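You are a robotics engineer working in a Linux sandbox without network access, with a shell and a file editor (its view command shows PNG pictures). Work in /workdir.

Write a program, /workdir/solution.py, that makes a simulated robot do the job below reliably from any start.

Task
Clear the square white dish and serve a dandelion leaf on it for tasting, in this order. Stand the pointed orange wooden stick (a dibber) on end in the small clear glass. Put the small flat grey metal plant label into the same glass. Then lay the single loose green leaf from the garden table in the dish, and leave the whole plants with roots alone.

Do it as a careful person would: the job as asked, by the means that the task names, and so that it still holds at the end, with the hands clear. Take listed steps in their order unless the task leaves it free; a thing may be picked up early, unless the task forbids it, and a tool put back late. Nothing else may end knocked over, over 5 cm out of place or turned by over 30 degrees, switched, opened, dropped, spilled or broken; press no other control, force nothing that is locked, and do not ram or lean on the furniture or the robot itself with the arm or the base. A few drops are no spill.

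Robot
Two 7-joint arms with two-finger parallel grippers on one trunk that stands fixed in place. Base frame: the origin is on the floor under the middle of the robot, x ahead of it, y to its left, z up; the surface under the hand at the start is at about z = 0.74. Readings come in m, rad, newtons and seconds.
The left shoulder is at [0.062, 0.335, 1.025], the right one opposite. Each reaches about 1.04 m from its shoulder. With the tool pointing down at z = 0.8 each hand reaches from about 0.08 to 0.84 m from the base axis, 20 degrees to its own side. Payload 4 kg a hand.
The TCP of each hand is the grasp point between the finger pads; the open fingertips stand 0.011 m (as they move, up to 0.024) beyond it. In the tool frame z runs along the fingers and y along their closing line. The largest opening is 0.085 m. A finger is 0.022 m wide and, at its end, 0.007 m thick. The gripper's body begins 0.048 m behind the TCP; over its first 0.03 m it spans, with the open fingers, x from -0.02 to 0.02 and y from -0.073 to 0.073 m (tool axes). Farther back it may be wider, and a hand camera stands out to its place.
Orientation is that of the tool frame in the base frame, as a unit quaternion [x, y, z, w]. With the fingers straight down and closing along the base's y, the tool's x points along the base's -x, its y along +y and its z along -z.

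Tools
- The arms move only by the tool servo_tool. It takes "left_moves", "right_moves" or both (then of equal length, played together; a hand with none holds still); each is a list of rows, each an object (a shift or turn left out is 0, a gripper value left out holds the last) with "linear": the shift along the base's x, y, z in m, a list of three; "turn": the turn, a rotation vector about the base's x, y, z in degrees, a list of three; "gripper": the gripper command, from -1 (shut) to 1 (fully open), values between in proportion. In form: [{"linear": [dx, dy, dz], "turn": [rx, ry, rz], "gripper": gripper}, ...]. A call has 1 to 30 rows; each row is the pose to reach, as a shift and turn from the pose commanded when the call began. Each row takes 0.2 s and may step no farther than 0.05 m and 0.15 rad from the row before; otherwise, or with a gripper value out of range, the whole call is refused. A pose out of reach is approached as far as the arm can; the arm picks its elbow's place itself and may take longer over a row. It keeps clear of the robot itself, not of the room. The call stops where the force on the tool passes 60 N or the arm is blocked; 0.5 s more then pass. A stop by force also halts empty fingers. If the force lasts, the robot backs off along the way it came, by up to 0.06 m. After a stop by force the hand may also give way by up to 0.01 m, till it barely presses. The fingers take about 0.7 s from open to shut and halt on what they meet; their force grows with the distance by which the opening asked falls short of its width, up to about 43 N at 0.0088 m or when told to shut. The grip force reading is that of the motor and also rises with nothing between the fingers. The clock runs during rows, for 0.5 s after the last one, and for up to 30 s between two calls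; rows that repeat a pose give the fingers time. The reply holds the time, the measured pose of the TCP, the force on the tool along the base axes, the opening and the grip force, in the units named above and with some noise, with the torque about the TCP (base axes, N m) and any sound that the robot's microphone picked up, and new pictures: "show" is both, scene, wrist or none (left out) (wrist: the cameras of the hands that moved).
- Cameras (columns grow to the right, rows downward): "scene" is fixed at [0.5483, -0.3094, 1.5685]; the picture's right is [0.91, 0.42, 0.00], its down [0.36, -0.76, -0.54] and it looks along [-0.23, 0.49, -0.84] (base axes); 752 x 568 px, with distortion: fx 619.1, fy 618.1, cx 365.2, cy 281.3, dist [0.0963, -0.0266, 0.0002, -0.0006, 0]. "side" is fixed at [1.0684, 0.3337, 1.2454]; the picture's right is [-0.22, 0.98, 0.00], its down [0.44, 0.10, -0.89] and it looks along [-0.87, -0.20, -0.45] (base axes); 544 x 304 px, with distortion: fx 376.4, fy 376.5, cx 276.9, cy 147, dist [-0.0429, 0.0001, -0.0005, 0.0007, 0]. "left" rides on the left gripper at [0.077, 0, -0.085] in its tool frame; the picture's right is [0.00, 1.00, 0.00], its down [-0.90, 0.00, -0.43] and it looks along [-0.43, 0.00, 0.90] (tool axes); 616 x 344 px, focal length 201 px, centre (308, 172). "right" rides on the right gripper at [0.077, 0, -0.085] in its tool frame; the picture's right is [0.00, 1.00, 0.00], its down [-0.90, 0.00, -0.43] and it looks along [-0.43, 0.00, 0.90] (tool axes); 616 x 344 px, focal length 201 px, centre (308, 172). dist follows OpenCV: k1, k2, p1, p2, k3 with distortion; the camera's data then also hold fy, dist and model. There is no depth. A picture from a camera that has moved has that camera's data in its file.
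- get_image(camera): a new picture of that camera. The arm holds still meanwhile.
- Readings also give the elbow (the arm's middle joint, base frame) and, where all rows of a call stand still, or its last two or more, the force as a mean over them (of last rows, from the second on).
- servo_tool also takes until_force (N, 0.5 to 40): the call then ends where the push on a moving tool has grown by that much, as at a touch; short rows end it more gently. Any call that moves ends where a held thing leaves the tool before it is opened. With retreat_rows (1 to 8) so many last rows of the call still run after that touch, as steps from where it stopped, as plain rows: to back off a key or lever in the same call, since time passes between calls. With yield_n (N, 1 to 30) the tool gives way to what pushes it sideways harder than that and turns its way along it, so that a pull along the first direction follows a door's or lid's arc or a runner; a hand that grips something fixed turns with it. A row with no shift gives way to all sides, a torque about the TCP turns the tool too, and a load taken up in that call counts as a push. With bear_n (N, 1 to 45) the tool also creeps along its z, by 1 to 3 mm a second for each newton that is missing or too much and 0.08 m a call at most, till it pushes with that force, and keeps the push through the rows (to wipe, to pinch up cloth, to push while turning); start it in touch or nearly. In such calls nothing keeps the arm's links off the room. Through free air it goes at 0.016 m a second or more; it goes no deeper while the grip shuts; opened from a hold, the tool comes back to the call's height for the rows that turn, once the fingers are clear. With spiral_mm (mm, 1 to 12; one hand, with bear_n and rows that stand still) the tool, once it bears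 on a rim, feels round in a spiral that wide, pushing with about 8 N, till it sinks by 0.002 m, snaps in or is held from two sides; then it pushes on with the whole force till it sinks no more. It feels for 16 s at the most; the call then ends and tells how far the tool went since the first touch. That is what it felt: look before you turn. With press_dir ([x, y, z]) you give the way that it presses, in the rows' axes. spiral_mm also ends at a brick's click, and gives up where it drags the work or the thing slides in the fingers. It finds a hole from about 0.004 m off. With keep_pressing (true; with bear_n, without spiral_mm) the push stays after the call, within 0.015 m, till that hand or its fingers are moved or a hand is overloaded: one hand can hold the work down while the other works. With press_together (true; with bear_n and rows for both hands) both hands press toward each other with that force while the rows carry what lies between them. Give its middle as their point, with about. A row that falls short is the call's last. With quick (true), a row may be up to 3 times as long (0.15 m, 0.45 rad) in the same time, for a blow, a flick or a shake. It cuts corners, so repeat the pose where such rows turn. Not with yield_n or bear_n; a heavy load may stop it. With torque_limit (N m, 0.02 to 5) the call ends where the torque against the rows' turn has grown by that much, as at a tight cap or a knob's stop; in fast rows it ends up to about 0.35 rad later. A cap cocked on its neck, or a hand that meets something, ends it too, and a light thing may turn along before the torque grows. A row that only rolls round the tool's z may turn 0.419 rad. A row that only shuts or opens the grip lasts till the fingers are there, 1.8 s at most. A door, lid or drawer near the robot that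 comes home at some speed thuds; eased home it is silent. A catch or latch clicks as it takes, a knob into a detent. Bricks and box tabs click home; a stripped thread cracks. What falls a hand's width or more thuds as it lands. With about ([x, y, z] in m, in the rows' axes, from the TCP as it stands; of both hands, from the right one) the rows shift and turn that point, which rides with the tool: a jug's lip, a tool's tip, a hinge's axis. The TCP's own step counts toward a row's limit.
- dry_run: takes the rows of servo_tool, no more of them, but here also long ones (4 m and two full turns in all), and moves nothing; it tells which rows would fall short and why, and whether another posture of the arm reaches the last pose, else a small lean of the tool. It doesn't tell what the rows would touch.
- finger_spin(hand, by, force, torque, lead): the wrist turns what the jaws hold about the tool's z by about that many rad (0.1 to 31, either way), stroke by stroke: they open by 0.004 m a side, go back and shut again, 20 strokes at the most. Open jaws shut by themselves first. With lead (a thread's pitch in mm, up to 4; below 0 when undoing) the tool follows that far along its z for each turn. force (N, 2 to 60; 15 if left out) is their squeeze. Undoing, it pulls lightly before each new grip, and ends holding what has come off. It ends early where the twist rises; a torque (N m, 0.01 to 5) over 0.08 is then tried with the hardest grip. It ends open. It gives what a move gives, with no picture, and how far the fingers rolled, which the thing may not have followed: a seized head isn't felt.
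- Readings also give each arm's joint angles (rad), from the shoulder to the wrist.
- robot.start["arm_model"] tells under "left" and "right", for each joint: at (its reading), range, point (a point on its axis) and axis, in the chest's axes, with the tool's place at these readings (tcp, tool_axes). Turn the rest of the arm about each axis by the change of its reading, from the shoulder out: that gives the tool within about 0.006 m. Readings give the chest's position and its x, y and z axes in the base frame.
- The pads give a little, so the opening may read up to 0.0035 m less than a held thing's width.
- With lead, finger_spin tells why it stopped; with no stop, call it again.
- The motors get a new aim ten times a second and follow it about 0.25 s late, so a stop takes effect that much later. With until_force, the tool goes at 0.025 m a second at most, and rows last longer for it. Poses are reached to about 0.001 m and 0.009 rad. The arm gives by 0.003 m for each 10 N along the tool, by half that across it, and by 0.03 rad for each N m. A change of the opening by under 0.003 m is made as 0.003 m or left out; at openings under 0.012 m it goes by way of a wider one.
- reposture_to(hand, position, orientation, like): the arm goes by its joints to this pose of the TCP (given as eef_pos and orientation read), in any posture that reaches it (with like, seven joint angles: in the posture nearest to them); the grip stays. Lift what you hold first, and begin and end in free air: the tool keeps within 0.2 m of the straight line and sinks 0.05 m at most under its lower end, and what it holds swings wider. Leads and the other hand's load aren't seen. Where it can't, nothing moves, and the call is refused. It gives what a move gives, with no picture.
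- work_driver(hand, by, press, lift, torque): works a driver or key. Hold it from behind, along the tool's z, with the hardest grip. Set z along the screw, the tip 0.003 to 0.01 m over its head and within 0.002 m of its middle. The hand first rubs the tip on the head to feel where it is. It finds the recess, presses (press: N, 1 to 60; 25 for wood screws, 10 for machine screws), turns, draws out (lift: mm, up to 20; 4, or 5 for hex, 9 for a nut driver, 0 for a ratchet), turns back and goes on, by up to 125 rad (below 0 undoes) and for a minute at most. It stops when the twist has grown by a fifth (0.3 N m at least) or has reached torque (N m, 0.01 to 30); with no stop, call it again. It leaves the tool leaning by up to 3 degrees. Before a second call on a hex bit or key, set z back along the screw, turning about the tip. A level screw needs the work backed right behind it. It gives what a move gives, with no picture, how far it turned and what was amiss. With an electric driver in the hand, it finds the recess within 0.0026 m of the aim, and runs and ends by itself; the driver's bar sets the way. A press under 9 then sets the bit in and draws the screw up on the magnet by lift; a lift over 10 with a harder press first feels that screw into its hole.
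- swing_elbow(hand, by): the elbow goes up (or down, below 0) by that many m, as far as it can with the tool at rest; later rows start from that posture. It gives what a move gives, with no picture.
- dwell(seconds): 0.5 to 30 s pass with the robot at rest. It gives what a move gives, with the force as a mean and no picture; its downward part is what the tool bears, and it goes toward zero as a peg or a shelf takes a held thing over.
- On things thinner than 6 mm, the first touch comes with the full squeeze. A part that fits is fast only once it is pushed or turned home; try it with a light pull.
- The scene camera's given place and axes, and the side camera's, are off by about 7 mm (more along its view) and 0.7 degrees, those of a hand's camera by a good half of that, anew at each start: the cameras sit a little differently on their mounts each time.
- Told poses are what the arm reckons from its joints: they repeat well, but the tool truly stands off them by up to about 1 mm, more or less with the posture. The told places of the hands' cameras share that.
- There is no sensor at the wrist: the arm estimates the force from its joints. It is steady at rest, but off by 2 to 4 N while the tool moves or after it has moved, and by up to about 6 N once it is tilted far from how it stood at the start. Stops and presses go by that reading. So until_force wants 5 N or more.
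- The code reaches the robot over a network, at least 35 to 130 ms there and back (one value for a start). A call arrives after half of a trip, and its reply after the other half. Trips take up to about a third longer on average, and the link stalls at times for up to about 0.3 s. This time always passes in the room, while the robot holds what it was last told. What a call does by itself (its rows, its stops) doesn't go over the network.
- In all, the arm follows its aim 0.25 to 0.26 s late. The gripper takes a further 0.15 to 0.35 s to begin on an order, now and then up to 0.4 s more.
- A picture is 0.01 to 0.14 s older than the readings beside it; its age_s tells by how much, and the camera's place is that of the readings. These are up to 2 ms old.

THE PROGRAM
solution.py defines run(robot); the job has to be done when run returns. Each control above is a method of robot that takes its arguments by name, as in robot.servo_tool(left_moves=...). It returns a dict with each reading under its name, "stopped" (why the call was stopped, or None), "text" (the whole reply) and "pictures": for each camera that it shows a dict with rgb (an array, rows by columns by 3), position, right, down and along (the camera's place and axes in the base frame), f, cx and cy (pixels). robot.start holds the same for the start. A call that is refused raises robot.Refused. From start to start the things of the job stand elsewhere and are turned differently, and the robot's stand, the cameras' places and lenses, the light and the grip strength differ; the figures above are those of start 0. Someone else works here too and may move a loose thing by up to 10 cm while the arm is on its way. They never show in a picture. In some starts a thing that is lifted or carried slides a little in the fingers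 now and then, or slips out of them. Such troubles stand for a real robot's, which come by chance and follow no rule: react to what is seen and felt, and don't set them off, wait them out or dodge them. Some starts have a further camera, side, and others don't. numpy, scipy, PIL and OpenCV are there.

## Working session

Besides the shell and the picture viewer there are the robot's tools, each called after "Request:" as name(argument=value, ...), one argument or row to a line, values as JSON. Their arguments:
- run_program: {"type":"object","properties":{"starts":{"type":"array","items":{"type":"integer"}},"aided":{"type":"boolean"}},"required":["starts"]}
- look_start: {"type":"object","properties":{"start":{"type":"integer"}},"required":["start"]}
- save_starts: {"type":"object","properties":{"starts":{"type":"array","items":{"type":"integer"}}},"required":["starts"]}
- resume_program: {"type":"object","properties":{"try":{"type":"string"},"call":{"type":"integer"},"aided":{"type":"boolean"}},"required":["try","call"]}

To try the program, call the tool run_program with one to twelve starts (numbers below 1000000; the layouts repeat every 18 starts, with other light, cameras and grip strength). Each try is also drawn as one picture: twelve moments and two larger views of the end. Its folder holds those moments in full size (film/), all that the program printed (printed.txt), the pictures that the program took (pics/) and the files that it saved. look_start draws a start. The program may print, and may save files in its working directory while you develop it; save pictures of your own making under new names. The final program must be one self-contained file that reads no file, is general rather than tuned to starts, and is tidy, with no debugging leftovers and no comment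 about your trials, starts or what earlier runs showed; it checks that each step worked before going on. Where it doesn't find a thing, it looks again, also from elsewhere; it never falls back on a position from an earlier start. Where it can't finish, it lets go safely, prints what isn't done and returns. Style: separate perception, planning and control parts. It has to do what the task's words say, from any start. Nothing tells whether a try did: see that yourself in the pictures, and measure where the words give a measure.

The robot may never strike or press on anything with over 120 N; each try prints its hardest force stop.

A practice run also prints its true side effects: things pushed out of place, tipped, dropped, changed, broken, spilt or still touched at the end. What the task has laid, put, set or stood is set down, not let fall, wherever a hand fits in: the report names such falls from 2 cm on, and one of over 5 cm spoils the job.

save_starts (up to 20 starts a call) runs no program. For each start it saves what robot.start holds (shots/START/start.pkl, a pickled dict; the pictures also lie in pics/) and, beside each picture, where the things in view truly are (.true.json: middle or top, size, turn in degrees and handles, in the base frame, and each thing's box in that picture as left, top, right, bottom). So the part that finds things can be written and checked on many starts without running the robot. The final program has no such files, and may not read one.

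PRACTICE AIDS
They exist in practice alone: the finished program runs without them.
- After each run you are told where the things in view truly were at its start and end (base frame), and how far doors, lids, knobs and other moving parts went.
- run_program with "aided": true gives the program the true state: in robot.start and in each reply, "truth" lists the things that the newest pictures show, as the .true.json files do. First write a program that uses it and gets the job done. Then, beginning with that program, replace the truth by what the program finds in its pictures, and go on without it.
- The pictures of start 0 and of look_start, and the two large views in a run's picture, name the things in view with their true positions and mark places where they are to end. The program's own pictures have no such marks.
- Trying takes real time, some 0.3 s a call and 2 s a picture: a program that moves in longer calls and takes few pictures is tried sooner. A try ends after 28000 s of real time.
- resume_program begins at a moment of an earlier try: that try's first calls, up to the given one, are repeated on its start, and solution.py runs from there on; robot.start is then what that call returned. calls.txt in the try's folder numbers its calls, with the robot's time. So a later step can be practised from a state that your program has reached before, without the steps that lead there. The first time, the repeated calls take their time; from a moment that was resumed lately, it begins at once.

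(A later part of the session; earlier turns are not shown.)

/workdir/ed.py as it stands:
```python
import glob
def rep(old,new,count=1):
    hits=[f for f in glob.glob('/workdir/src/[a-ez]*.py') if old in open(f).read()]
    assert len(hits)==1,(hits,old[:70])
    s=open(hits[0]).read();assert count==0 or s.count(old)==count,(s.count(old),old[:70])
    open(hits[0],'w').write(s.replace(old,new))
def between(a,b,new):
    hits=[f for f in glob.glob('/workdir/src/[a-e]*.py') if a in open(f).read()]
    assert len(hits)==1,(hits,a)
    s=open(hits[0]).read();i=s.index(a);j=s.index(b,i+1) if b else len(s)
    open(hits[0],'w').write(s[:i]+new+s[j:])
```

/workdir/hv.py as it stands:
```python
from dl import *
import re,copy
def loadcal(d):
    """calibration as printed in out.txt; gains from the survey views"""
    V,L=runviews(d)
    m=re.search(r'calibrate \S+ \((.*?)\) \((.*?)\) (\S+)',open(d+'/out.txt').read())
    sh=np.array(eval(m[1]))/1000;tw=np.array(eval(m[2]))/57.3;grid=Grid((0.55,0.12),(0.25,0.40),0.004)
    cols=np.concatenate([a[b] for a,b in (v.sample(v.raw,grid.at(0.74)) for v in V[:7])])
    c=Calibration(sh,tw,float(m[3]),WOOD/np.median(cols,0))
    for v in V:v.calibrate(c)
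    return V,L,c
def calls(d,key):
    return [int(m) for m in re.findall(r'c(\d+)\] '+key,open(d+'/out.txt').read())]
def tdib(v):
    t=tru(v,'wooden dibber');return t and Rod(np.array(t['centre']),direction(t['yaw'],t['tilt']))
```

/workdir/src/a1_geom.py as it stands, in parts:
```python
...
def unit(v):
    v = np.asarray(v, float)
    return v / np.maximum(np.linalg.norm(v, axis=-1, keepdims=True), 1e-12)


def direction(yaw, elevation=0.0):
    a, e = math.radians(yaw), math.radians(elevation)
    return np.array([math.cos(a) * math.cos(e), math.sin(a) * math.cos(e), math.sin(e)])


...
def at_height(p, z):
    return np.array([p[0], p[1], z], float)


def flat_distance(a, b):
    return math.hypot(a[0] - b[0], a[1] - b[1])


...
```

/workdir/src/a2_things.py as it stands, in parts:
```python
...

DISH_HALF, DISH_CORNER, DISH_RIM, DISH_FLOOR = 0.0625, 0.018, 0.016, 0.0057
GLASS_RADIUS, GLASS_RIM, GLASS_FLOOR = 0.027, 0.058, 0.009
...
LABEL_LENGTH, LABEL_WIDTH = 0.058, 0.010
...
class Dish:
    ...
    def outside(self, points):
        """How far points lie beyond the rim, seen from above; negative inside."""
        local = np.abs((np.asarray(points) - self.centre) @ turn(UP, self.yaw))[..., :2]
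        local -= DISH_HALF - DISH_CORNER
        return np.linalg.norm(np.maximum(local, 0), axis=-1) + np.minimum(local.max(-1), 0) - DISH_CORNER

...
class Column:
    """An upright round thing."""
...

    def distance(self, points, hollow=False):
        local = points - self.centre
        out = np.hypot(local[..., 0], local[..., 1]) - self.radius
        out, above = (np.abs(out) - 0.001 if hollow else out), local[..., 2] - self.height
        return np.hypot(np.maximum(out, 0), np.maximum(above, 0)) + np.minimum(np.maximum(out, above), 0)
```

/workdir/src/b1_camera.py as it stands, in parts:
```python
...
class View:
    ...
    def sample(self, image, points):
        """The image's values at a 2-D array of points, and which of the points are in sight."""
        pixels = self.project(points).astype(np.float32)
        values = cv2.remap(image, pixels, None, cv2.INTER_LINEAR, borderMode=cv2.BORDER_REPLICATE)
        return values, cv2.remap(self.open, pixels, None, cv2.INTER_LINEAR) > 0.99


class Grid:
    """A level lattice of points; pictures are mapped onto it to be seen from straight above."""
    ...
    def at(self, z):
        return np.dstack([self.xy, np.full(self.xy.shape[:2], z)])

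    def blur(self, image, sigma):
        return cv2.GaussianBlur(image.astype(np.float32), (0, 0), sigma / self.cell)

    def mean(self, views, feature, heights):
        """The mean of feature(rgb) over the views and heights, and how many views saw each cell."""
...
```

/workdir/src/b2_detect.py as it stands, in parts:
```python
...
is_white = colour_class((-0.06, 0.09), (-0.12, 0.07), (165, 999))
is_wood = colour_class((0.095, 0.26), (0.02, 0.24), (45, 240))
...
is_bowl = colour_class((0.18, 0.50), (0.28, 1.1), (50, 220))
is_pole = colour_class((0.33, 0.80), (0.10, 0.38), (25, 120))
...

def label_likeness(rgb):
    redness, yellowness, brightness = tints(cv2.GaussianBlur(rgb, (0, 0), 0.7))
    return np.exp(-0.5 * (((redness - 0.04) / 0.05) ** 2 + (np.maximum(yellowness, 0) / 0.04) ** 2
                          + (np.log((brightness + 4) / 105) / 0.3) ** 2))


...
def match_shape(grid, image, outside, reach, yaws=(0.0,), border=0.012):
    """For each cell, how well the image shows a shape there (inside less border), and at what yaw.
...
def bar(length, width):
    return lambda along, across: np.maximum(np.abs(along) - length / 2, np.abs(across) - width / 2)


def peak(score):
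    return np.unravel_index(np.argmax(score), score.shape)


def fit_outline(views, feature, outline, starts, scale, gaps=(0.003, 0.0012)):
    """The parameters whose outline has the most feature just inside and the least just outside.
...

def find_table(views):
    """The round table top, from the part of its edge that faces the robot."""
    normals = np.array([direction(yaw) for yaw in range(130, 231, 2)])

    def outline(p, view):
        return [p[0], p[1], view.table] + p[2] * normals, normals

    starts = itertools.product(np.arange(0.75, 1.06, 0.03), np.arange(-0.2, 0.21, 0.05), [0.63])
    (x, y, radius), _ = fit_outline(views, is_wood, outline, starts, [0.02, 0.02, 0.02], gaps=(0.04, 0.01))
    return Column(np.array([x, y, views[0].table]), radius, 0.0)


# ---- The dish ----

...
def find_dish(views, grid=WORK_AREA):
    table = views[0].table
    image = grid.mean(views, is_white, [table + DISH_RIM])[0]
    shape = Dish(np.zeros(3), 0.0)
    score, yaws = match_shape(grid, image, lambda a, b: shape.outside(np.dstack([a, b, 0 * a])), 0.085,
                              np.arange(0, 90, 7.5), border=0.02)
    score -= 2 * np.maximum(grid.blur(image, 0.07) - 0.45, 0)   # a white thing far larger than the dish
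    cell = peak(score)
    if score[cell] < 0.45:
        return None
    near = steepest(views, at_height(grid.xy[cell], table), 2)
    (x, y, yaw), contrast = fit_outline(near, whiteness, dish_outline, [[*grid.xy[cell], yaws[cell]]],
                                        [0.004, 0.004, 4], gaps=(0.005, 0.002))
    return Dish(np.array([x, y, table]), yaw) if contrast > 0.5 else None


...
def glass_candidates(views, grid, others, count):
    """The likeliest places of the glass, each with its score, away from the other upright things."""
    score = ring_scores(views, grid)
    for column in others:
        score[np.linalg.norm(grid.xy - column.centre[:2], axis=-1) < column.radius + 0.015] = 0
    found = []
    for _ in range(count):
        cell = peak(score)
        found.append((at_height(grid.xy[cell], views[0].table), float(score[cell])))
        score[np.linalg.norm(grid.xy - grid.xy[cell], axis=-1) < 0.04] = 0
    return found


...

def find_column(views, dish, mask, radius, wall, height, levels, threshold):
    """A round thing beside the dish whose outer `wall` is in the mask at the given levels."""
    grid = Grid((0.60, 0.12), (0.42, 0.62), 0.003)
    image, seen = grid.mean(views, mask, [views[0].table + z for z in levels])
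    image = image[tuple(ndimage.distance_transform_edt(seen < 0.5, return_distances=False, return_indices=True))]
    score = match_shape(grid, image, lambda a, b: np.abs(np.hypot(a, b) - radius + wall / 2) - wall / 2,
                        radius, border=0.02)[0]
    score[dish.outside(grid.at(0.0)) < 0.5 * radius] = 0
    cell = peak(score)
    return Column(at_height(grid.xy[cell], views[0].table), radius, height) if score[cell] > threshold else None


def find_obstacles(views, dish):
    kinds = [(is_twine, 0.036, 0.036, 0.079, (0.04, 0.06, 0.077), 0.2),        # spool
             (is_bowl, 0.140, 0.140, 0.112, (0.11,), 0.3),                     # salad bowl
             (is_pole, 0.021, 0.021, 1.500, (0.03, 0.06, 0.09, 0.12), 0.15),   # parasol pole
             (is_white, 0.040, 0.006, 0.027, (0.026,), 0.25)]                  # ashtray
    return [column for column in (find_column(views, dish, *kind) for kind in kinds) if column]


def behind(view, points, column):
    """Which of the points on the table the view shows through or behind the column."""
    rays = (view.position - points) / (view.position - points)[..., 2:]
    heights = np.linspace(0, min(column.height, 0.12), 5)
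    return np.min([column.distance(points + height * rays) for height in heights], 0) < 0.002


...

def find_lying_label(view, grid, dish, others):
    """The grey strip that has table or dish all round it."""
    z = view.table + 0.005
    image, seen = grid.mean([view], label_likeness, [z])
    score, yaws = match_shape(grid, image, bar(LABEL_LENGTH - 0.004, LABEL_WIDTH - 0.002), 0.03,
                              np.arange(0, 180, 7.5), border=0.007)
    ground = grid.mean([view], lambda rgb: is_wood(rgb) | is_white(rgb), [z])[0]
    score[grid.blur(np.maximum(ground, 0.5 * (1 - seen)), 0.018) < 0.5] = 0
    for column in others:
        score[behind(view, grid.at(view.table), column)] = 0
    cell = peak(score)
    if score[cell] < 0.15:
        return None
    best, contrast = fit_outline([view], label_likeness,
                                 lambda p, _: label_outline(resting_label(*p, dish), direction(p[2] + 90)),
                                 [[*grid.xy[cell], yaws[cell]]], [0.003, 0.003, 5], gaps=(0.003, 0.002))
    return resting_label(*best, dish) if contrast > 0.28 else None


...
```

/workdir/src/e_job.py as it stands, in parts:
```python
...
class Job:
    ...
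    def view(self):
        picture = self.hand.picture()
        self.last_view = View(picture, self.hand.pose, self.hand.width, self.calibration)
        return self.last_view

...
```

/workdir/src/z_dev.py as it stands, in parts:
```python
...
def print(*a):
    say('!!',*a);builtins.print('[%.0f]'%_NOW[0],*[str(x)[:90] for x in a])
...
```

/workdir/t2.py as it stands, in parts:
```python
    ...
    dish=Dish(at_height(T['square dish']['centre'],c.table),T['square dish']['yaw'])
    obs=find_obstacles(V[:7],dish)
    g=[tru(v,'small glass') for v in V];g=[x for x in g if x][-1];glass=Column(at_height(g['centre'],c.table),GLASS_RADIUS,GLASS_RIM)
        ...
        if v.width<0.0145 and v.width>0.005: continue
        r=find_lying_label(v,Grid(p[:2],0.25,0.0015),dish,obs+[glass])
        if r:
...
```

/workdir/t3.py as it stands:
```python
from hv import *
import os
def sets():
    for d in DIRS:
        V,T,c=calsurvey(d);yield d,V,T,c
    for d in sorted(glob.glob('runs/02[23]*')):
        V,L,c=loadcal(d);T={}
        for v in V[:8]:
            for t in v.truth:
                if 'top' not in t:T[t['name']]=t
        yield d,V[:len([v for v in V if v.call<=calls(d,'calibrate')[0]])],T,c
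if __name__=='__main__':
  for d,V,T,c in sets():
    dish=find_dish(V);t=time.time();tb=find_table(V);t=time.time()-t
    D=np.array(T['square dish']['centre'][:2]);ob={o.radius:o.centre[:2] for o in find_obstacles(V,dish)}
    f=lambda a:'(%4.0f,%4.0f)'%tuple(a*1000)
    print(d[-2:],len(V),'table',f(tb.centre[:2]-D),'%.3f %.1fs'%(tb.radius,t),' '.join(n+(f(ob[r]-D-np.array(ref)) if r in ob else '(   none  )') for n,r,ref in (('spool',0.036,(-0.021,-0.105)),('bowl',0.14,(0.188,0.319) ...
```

View /workdir/m.png

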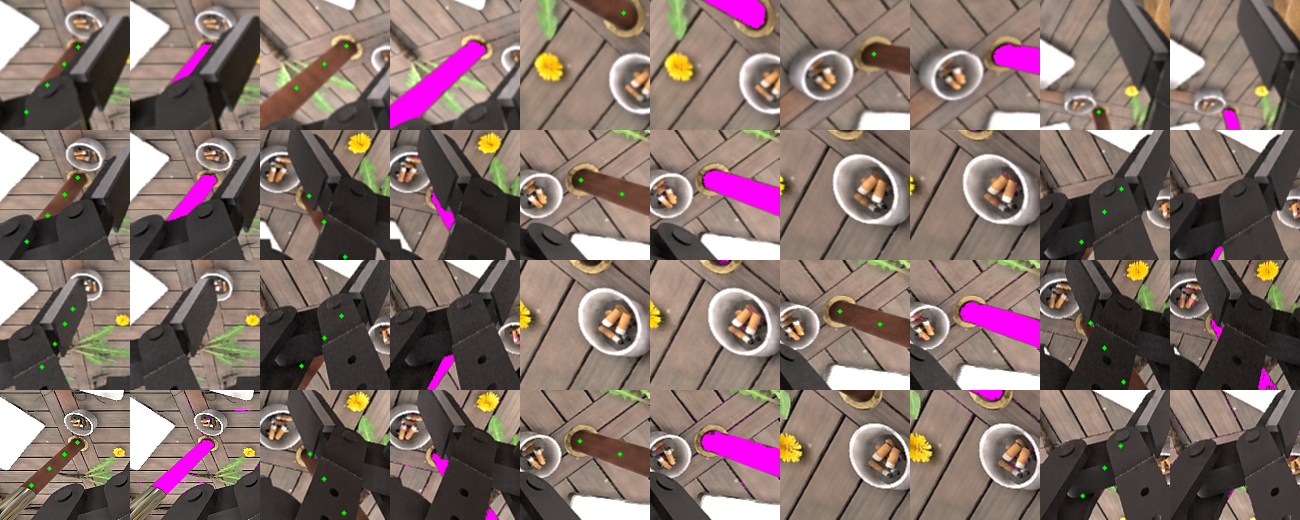

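```bash
cd /workdir && cat > t1.py <<'E'
from ed import *
between("def find_table(","# ---- The dish ----",'''def find_table(views):
    """The round table top, from the part of its edge that faces the robot."""
    normals = np.array([direction(yaw) for yaw in range(130, 231, 2)])
    starts = itertools.product(np.arange(0.8, 1.11, 0.03), np.arange(-0.2, 0.21, 0.05))
    best, _ = fit_outline(views, is_wood, lambda p, view: (at_height(p, view.table) + TABLE_RADIUS * normals, normals),
                          starts, [0.02, 0.02], gaps=(0.04, 0.01))
    return Column(at_height(best, views[0].table), TABLE_RADIUS, 0.0)


''')
rep("DISH_HALF, DISH_CORNER,","TABLE_RADIUS = 0.70\nDISH_HALF, DISH_CORNER,")
rep('''def find_column(views, dish, mask''','''def find_column(views, top, dish, mask''')
rep('''    """A round thing beside the dish whose''','''    """A round thing on the table, beside the dish, whose''')
rep('''    score[dish.outside(grid.at(0.0)) < 0.5 * radius] = 0
''','''    score[(dish.outside(grid.at(0.0)) < 0.5 * radius) | ~top.covers(grid.xy)] = 0
''')
rep("def find_obstacles(views, dish):","def find_obstacles(views, top, dish):")
rep("find_column(views, dish, *kind)","find_column(views, top, dish, *kind)")
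between("    kinds = [(is_twine","    return [column for",'''    kinds = [(is_twine, 0.036, 0.036, 0.079, (0.04, 0.06, 0.077), 0.2),   # spool
             (is_bowl, 0.140, 0.140, 0.112, (0.11,), 0.3),                # salad bowl
             (is_pole, 0.021, 0.021, 1.500, (0.005,), 0.25),              # parasol pole
             (whiteness, 0.040, 0.006, 0.027, (0.026,), 0.2)]             # ashtray
''')
rep('''    def distance(self, points, hollow=False):''','''    def covers(self, points, margin=0.0):
        return np.linalg.norm(points[..., :2] - self.centre[:2], axis=-1) < self.radius + margin

    def distance(self, points, hollow=False):''')
rep("score[np.linalg.norm(grid.xy - column.centre[:2], axis=-1) < column.radius + 0.015] = 0","score[column.covers(grid.xy, 0.015)] = 0")
rep('''def find_lying_label(view, grid, dish, others):
    """The grey strip that has table or dish all round it."""
    z = view.table + 0.005
    image, seen = grid.mean([view], label_likeness, [z])
''','''def find_lying_label(view, grid, top, dish, others):
    z = view.table + 0.005
    image = grid.mean([view], label_likeness, [z])[0]
''')
rep('''    ground = grid.mean([view], lambda rgb: is_wood(rgb) | is_white(rgb), [z])[0]
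    score[grid.blur(np.maximum(ground, 0.5 * (1 - seen)), 0.018) < 0.5] = 0
''','''    score[~top.covers(grid.xy, -0.005)] = 0
''')
E
python t1.py; sed -i 's/find_obstacles(V,dish)/find_obstacles(V,tb,dish)/' t3.py
sed -i 's/^if __name__.*/import dl;_pk=dl.peak;P=[]\ndef pk(s):\n    c=_pk(s);P.append(round(float(s[c]),2));return c\ndl.peak=pk\n&/; s/print(d\[-2:\],len(V),/print(d[-2:],len(V),P[-4:],/' t3.py; python t3.py
sed -i 's/obs=find_obstacles(V\[:7\],dish)/tb=find_table(V[:7]);obs=find_obstacles(V[:7],tb,dish)/; s/0.0015),dish,obs/0.0015),tb,dish,obs/' t2.py; python t2.py | tail -1
```

```text
18 10 [0.6, 0.82, 0.68, 0.39] table ( 423,-141) 0.700 0.2s spool(   1,   1) bowl(  -4,   0) pole(   1,  -2) ash(  -1,  -0)
20 10 [0.6, 0.79, 0.63, 0.42] table ( 424,-138) 0.700 0.2s spool(  -2,  -3) bowl(  -7,  -1) pole(   4,   0) ash(  -1,  -1)
21 10 [0.6, 0.54, 0.8, 0.5] table ( 420,-139) 0.700 0.2s spool(   2,   0) bowl(  -9,   2) pole(   5,   0) ash(   0,   2)
22 10 [0.61, 0.75, 0.69, 0.43] table ( 425,-143) 0.700 0.2s spool(   1,  -2) bowl(  -4,  -3) pole(   4,  -2) ash(  -1,  -3)
25 10 [0.58, 0.89, 0.65, 0.41] table ( 422,-138) 0.700 0.2s spool(  -0,   1) bowl(  -5,   0) pole(  -0,  -2) ash(  -2,  -0)
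27 10 [0.61, 0.73, 0.8, 0.45] table ( 424,-137) 0.700 0.2s spool(   1,   0) bowl(  -4,  -1) pole( 103,  42) ash(  -1,  -1)
28 10 [0.62, 0.81, 0.69, 0.41] table ( 423,-140) 0.700 0.2s spool(  -2,   0) bowl(  -7,  -1) pole(   1,   0) ash(  -4,  -1)
31 10 [0.6, 0.62, 0.69, 0.39] table ( 421,-141) 0.700 0.2s spool(   2,   1) bowl( -24, -15) pole(   2,  -2) ash(   0,  -0)
32 10 [0.61, 0.71, 0.66, 0.45] table ( 424,-143) 0.700 0.4s spool(   1,   1) bowl(  -7,  -3) pole(   4,  -2) ash(  -1,  -0)
33 10 [0.62, 0.79, 0.71, 0.48] table ( 423,-138) 0.700 0.2s spool(   1,   0) bowl(  -7,  -4) pole(   1,   0) ash(  -1,  -1)
34 10 [0.63, 0.62, 0.64, 0.51] table ( 420,-139) 0.700 0.3s spool(  -2,   2) bowl( -10,   1) pole(   4,   2) ash(  -1,   1)
36 7 [0.63, 0.64, 0.7, 0.48] table ( 427,-138) 0.700 0.1s spool(   1,   1) bowl(  -7,  -9) pole(  55, -80) ash(   2,  -0)
39 7 [0.58, 0.53, 0.78, 0.33] table ( 422,-138) 0.700 0.2s spool(  -1,   0) bowl( -15, -10) pole(  14, -15) ash(   0,   2)
37 7 [0.53, 0.63, 0.71, 0.47] table ( 425,-138) 0.700 0.2s spool(   2,   1) bowl(  -9,   0) pole(  44, -53) ash(   0,  -0)
38 6 [0.61, 0.82, 0.71, 0.41] table ( 426,-137) 0.700 0.1s spool(  -2,   3) bowl(  -7,  -4) pole(   4,  -6) ash(  -1,  -1)
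40 7 [0.63, 0.87, 0.69, 0.42] table ( 423,-141) 0.700 0.2s spool(  -2,   4) bowl( -16,  -6) pole(   1,  -2) ash(  -1,   3)
41 7 [0.6, 0.92, 0.66, 0.38] table ( 425,-136) 0.700 0.2s spool(   1,   1) bowl(  -1,   0) pole(   4,  -2) ash(  -1,  -0)
43 7 [0.63, 0.91, 0.64, 0.46] table ( 421,-140) 0.700 0.2s spool(  -0,   1) bowl(  -2,  -3) pole(   3,  -5) ash(  -2,  -0)
45 7 [0.63, 0.87, 0.71, 0.4] table ( 425,-144) 0.700 0.2s spool(   1,   0) bowl(  -1,  -1) pole(   7,  -9) ash(  -1,   2)
47 7 [0.63, 0.82, 0.72, 0.46] table ( 423,-142) 0.700 0.2s spool(   1,   0) bowl(  -1,  -4) pole(   1,  -3) ash(  -1,   2)
50 7 [0.6, 0.84, 0.75, 0.38] table ( 426,-139) 0.700 0.2s spool(   1,   1) bowl(  -1,  -3) pole( 217,-269) ash(  -1,  -0)
false [0.28 0.3  0.3  0.31 0.31 0.31 0.32 0.32 0.33 0.34 0.34 0.37 0.37 0.41 0.41 0.41 0.41 0.46 0.47]
```

View /workdir/m.png

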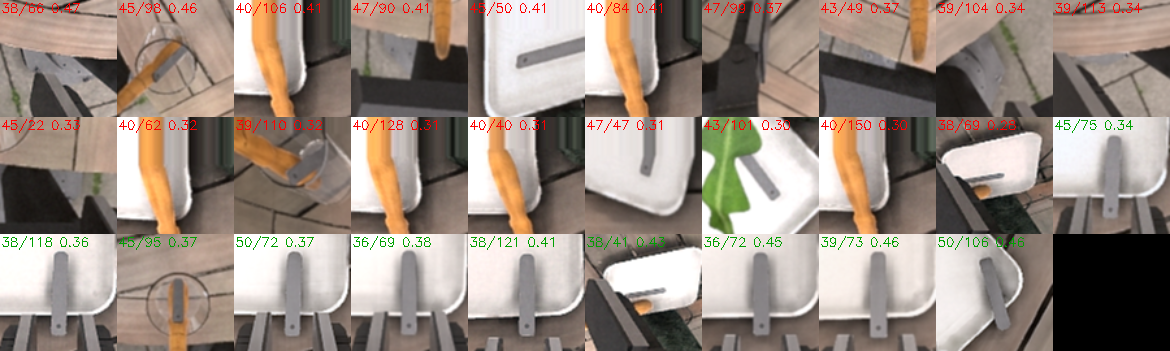

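```bash
cd /workdir && cat > t1.py <<'E'
from ed import *
rep('''def label_likeness(rgb):''','''def pole_in_collar(rgb):
    return is_pole(rgb) - 1.5 * is_bowl(rgb)   # its brass collar has the colour of the bowl


def label_likeness(rgb):''')
rep("(is_pole, 0.021, 0.021, 1.500, (0.005,), 0.25),              #","(pole_in_collar, 0.021, 0.021, 1.500, (0.005,), 0.5),        #")
between("    image = grid.mean([view], label_likeness, [z])[0]","    cell = peak(score)",'''    free = top.covers(grid.xy, -0.005) & ~np.any([behind(view, grid.at(view.table), column) for column in others], 0)
    image = grid.mean([view], label_likeness, [z])[0] * free
    score, yaws = match_shape(grid, image, bar(LABEL_LENGTH - 0.004, LABEL_WIDTH - 0.002), 0.03,
                              np.arange(0, 180, 7.5), border=0.007)
''')
rep("if contrast > 0.28 else None","if contrast > 0.28 and flat_distance(best, grid.xy[cell]) < 0.012 else None")
E
python t1.py; python t3.py | cut -c1-34,60-150; python t2.py
```

```text
18 10 [0.6, 0.82, 0.79, 0.39] tablspool(   1,   1) bowl(  -4,   0) pole( 184,-497) ash(  -1,  -0)
20 10 [0.6, 0.79, 0.62, 0.42] tablspool(  -2,  -3) bowl(  -7,  -1) pole(  22, 654) ash(  -1,  -1)
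21 10 [0.6, 0.54, 0.72, 0.5] tablepool(   2,   0) bowl(  -9,   2) pole(   8,   0) ash(   0,   2)
22 10 [0.61, 0.75, 0.54, 0.43] tab spool(   1,  -2) bowl(  -4,  -3) pole( 262, 433) ash(  -1,  -3)
25 10 [0.58, 0.89, 0.63, 0.41] tab spool(  -0,   1) bowl(  -5,   0) pole( 111, 652) ash(  -2,  -0)
27 10 [0.61, 0.73, 0.9, 0.45] tablspool(   1,   0) bowl(  -4,  -1) pole(  52, 636) ash(  -1,  -1)
28 10 [0.62, 0.81, 0.69, 0.41] tab spool(  -2,   0) bowl(  -7,  -1) pole(   4,   0) ash(  -4,  -1)
31 10 [0.6, 0.62, 0.77, 0.39] tablspool(   2,   1) bowl( -24, -15) pole(   2,   1) ash(   0,  -0)
32 10 [0.61, 0.71, 0.53, 0.45] tab spool(   1,   1) bowl(  -7,  -3) pole( 259, 421) ash(  -1,  -0)
33 10 [0.62, 0.79, 0.71, 0.48] tab spool(   1,   0) bowl(  -7,  -4) pole( 166, 531) ash(  -1,  -1)
34 10 [0.63, 0.62, 0.64, 0.51] tab spool(  -2,   2) bowl( -10,   1) pole( 133,  50) ash(  -1,   1)
36 7 [0.63, 0.64, 0.7, 0.48] tablepool(   1,   1) bowl(  -7,  -9) pole(  55, -80) ash(   2,  -0)
39 7 [0.58, 0.53, 0.92, 0.33] tablspool(  -1,   0) bowl( -15, -10) pole(   5,  -6) ash(   0,   2)
37 7 [0.53, 0.63, 0.61, 0.47] tablspool(   2,   1) bowl(  -9,   0) pole( 104, 679) ash(   0,  -0)
38 6 [0.61, 0.82, 0.79, 0.41] tablspool(  -2,   3) bowl(  -7,  -4) pole(   4,  -6) ash(  -1,  -1)
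40 7 [0.63, 0.87, 0.72, 0.42] tablspool(  -2,   4) bowl( -16,  -6) pole(   1,  -2) ash(  -1,   3)
41 7 [0.6, 0.92, 0.68, 0.38] tablepool(   1,   1) bowl(  -1,   0) pole(   1,  -2) ash(  -1,  -0)
43 7 [0.63, 0.91, 0.75, 0.46] tablspool(  -0,   1) bowl(  -2,  -3) pole( 156, 646) ash(  -2,  -0)
45 7 [0.63, 0.87, 0.77, 0.4] tablepool(   1,   0) bowl(  -1,  -1) pole(   1,  -6) ash(  -1,   2)
47 7 [0.63, 0.82, 0.74, 0.46] tablspool(   1,   0) bowl(  -1,  -4) pole(   4,  -3) ash(  -1,   2)
50 7 [0.6, 0.84, 0.71, 0.38] tablepool(   1,   1) bowl(  -1,  -3) pole( 214,-269) ash(  -1,  -0)
true [0.34 0.36 0.37 0.38 0.41 0.45 0.46 0.46 0.47 0.47 0.48 0.49 0.5  0.51 0.54 0.55 0.58 0.59 0.6  0.61 0.61 0.61 0.62 0.63 0.64 0.64 0.65 0.66 0.66 0.67 0.67
 0.67 0.67 0.67 0.67 0.68 0.68 0.68 0.68 0.68 0.69 0.7  0.7  0.71 0.71 0.71 0.72 0.72 0.72 0.73 0.73 0.74 0.74 0.75 0.75 0.75 0.75 0.75 0.76 0.76 0.76 0.76
 0.77 0.77 0.77 0.77 0.77 0.77 0.77 0.77 0.78 0.78 0.78 0.78 0.78 0.79 0.79 0.79 0.79 0.79 0.79 0.79 0.79 0.8  0.8  0.8  0.8  0.81 0.81 0.81 0.82 0.82 0.86
 0.88]
false [0.28 0.28 0.3  0.3  0.31 0.31 0.31 0.32 0.37 0.41 0.41 0.41]
```

```bash
cd /workdir && cat > t1.py <<'E'
from ed import *
between("def pole_in_collar","def label_likeness","")
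rep("(pole_in_collar, 0.021, 0.021, 1.500, (0.005,), 0.5),        #","(is_pole, 0.021, 0.021, 1.500, (0.005,), 0.25),              #")
E
python t1.py; cat > t4.py <<'E'
from t3 import *
opts=[(0.005,),(-0.01,0.005,0.02),(0.0,0.03),(0.0,0.03,0.06),(0.0,0.05,0.1),(0.0,0.02,0.04,0.08)]
E=[]
grid = Grid((0.60, 0.12), (0.42, 0.62), 0.003)
for d,V,T,c in sets():
    if len(V)==10: V=V[:1]+V[1::2]
    P=np.array(T['square dish']['centre'][:2])+[0.228,-0.138];tb=find_table(V);row=[]
    def sc(lv):
        image, seen = grid.mean(V,is_pole,[c.table+z for z in lv])
        image = image[tuple(ndimage.distance_transform_edt(seen < 0.5, return_distances=False, return_indices=True))]
        return match_shape(grid,image,lambda a,b:np.hypot(a,b)-0.021,0.021,border=0.02)[0]*tb.covers(grid.xy),seen,image
    for lv in opts:
        s,seen,im=sc(lv)
        for f in (s,s-0.5*np.linalg.norm(grid.xy-[0.42,0.15],axis=-1)):
            row.append(np.linalg.norm(grid.xy[peak(f)]-P)*1000)
    # end-stopped: pole colour here, none a step toward the hub
    E.append(row)
print(np.array(E).round().astype(int))
E
python t4.py
```

```text
[[  2   2   4   4   4   4   7   7   7   7   4   4]
 [  4   4   4   4   4   4   4   4   4   4   4   4]
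 [  6   6  25  25  13  13  12  12  12  12  21  21]
 [  4   4   7   7  10  10  41  41  41  41  41  41]
 [  6   6  23  23  14  14  14  14  18  14  18  18]
 [ 19  19  20  20  19  19  18  18  57 366   6   6]
 [  3   3 307 307 358   4   4   4   8   8   4   4]
 [  6   4   6   4   1   7  55 397  89 397  55 397]
 [ 40  40  10   7  37  37  16  13  13  13  16  16]
 [ 41  41  49  45  48  48   8   8  11  11  18  18]
 [  9   9  30  27  11  11  11  11  13  13  11  11]
 [ 97   4  75  19  93  13  73   9  53   9  82  82]
 [ 21  21  21  21  23  23   8   8  66  68   9   9]
 [ 69  69  69  69  71  71  41  41   8   8  56  56]
 [  7   7  22  22  11  11  14  11  11  11  11  11]
 [  2   2  17  17   6   6   6   6   6   6  74   6]
 [  4   4  21  21   9   9   9   9   6   6  11  11]
 [  6   2  17  17   6   6   6   6  10   6   6   6]
 [ 11  11  18  18  11  11  11  11   9   9  11  11]
 [  3   3  18  18  11  11  11  11   7   7  11  10]
 [346   6  21  21  11  11  85  11  11  11  11   6]]
```

```bash
cd /workdir && cat > t4.py <<'E'
from t3 import *
E=[];S=[]
grid = Grid((0.60, 0.12), (0.42, 0.62), 0.003)
def find_pole(views,top,lo,hi):
    votes=0.0
    for view in views:
        mask=is_pole(view.rgb).astype(np.float32)
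        points=grid.at(view.table);away=unit((points-view.position)*[1,1,0])
        shaft=np.min([view.sample(mask*view.open,points+d*away)[0] for d in hi],0)
        before,seen=view.sample(mask,points-lo*away)
        votes=votes+grid.blur(shaft*(1-before)*seen,0.008)
    votes*=top.covers(grid.xy);c=peak(votes);return grid.xy[c],votes[c]
for d,V,T,c in sets():
    if len(V)==10: V=V[:1]+V[1::2]
    P=np.array(T['square dish']['centre'][:2])+[0.228,-0.138];tb=find_table(V);row=[]
    for lo,hi in ((0.025,(-0.01,0.01,0.03)),(0.03,(-0.008,0.02,0.05)),(0.035,(0,0.03)),(0.03,(-0.01,0.015))):
        p,s=find_pole(V,tb,lo,hi);row+=[np.linalg.norm(p-P)*1000,s*100]
    E.append(row)
print(np.array(E).round().astype(int))
E
python t4.py
```

```text
[[  6 145   4 142   5 240   9 182]
 [  4 135   4 122   4 221   7 177]
 [  4  60   6  76   2 100   8  97]
 [  4  59   4  77   1 106   7 100]
 [  4 157   4 195   2 252   6 186]
 [  9   9 765   0   6  33  10  47]
 [  2 102   8  68   5 189   4 163]
 [  7  47   7  60   7  72  10  58]
 [  4  72   6  79   3 130   7  92]
 [  5  72   9  62   2 120   7 114]
 [  9  67  11  85   9 104  11  82]
 [  4  60   6  77   4  92   9  73]
 [  4  58   6  75   6  92   6  71]
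 [  9  45  11  60  14  80  14  56]
 [  7 116   7 147   3 189   7 178]
 [  2  59   5  77   2  92   5  76]
 [  4 124   6 150   5 216   4 184]
 [  6 212   8 271   8 348   8 261]
 [  7  56   7  73   3  92   6  94]
 [  6  58   6  77   6  91   7  73]
 [  6 116   6 146   6 184   9 143]]
```

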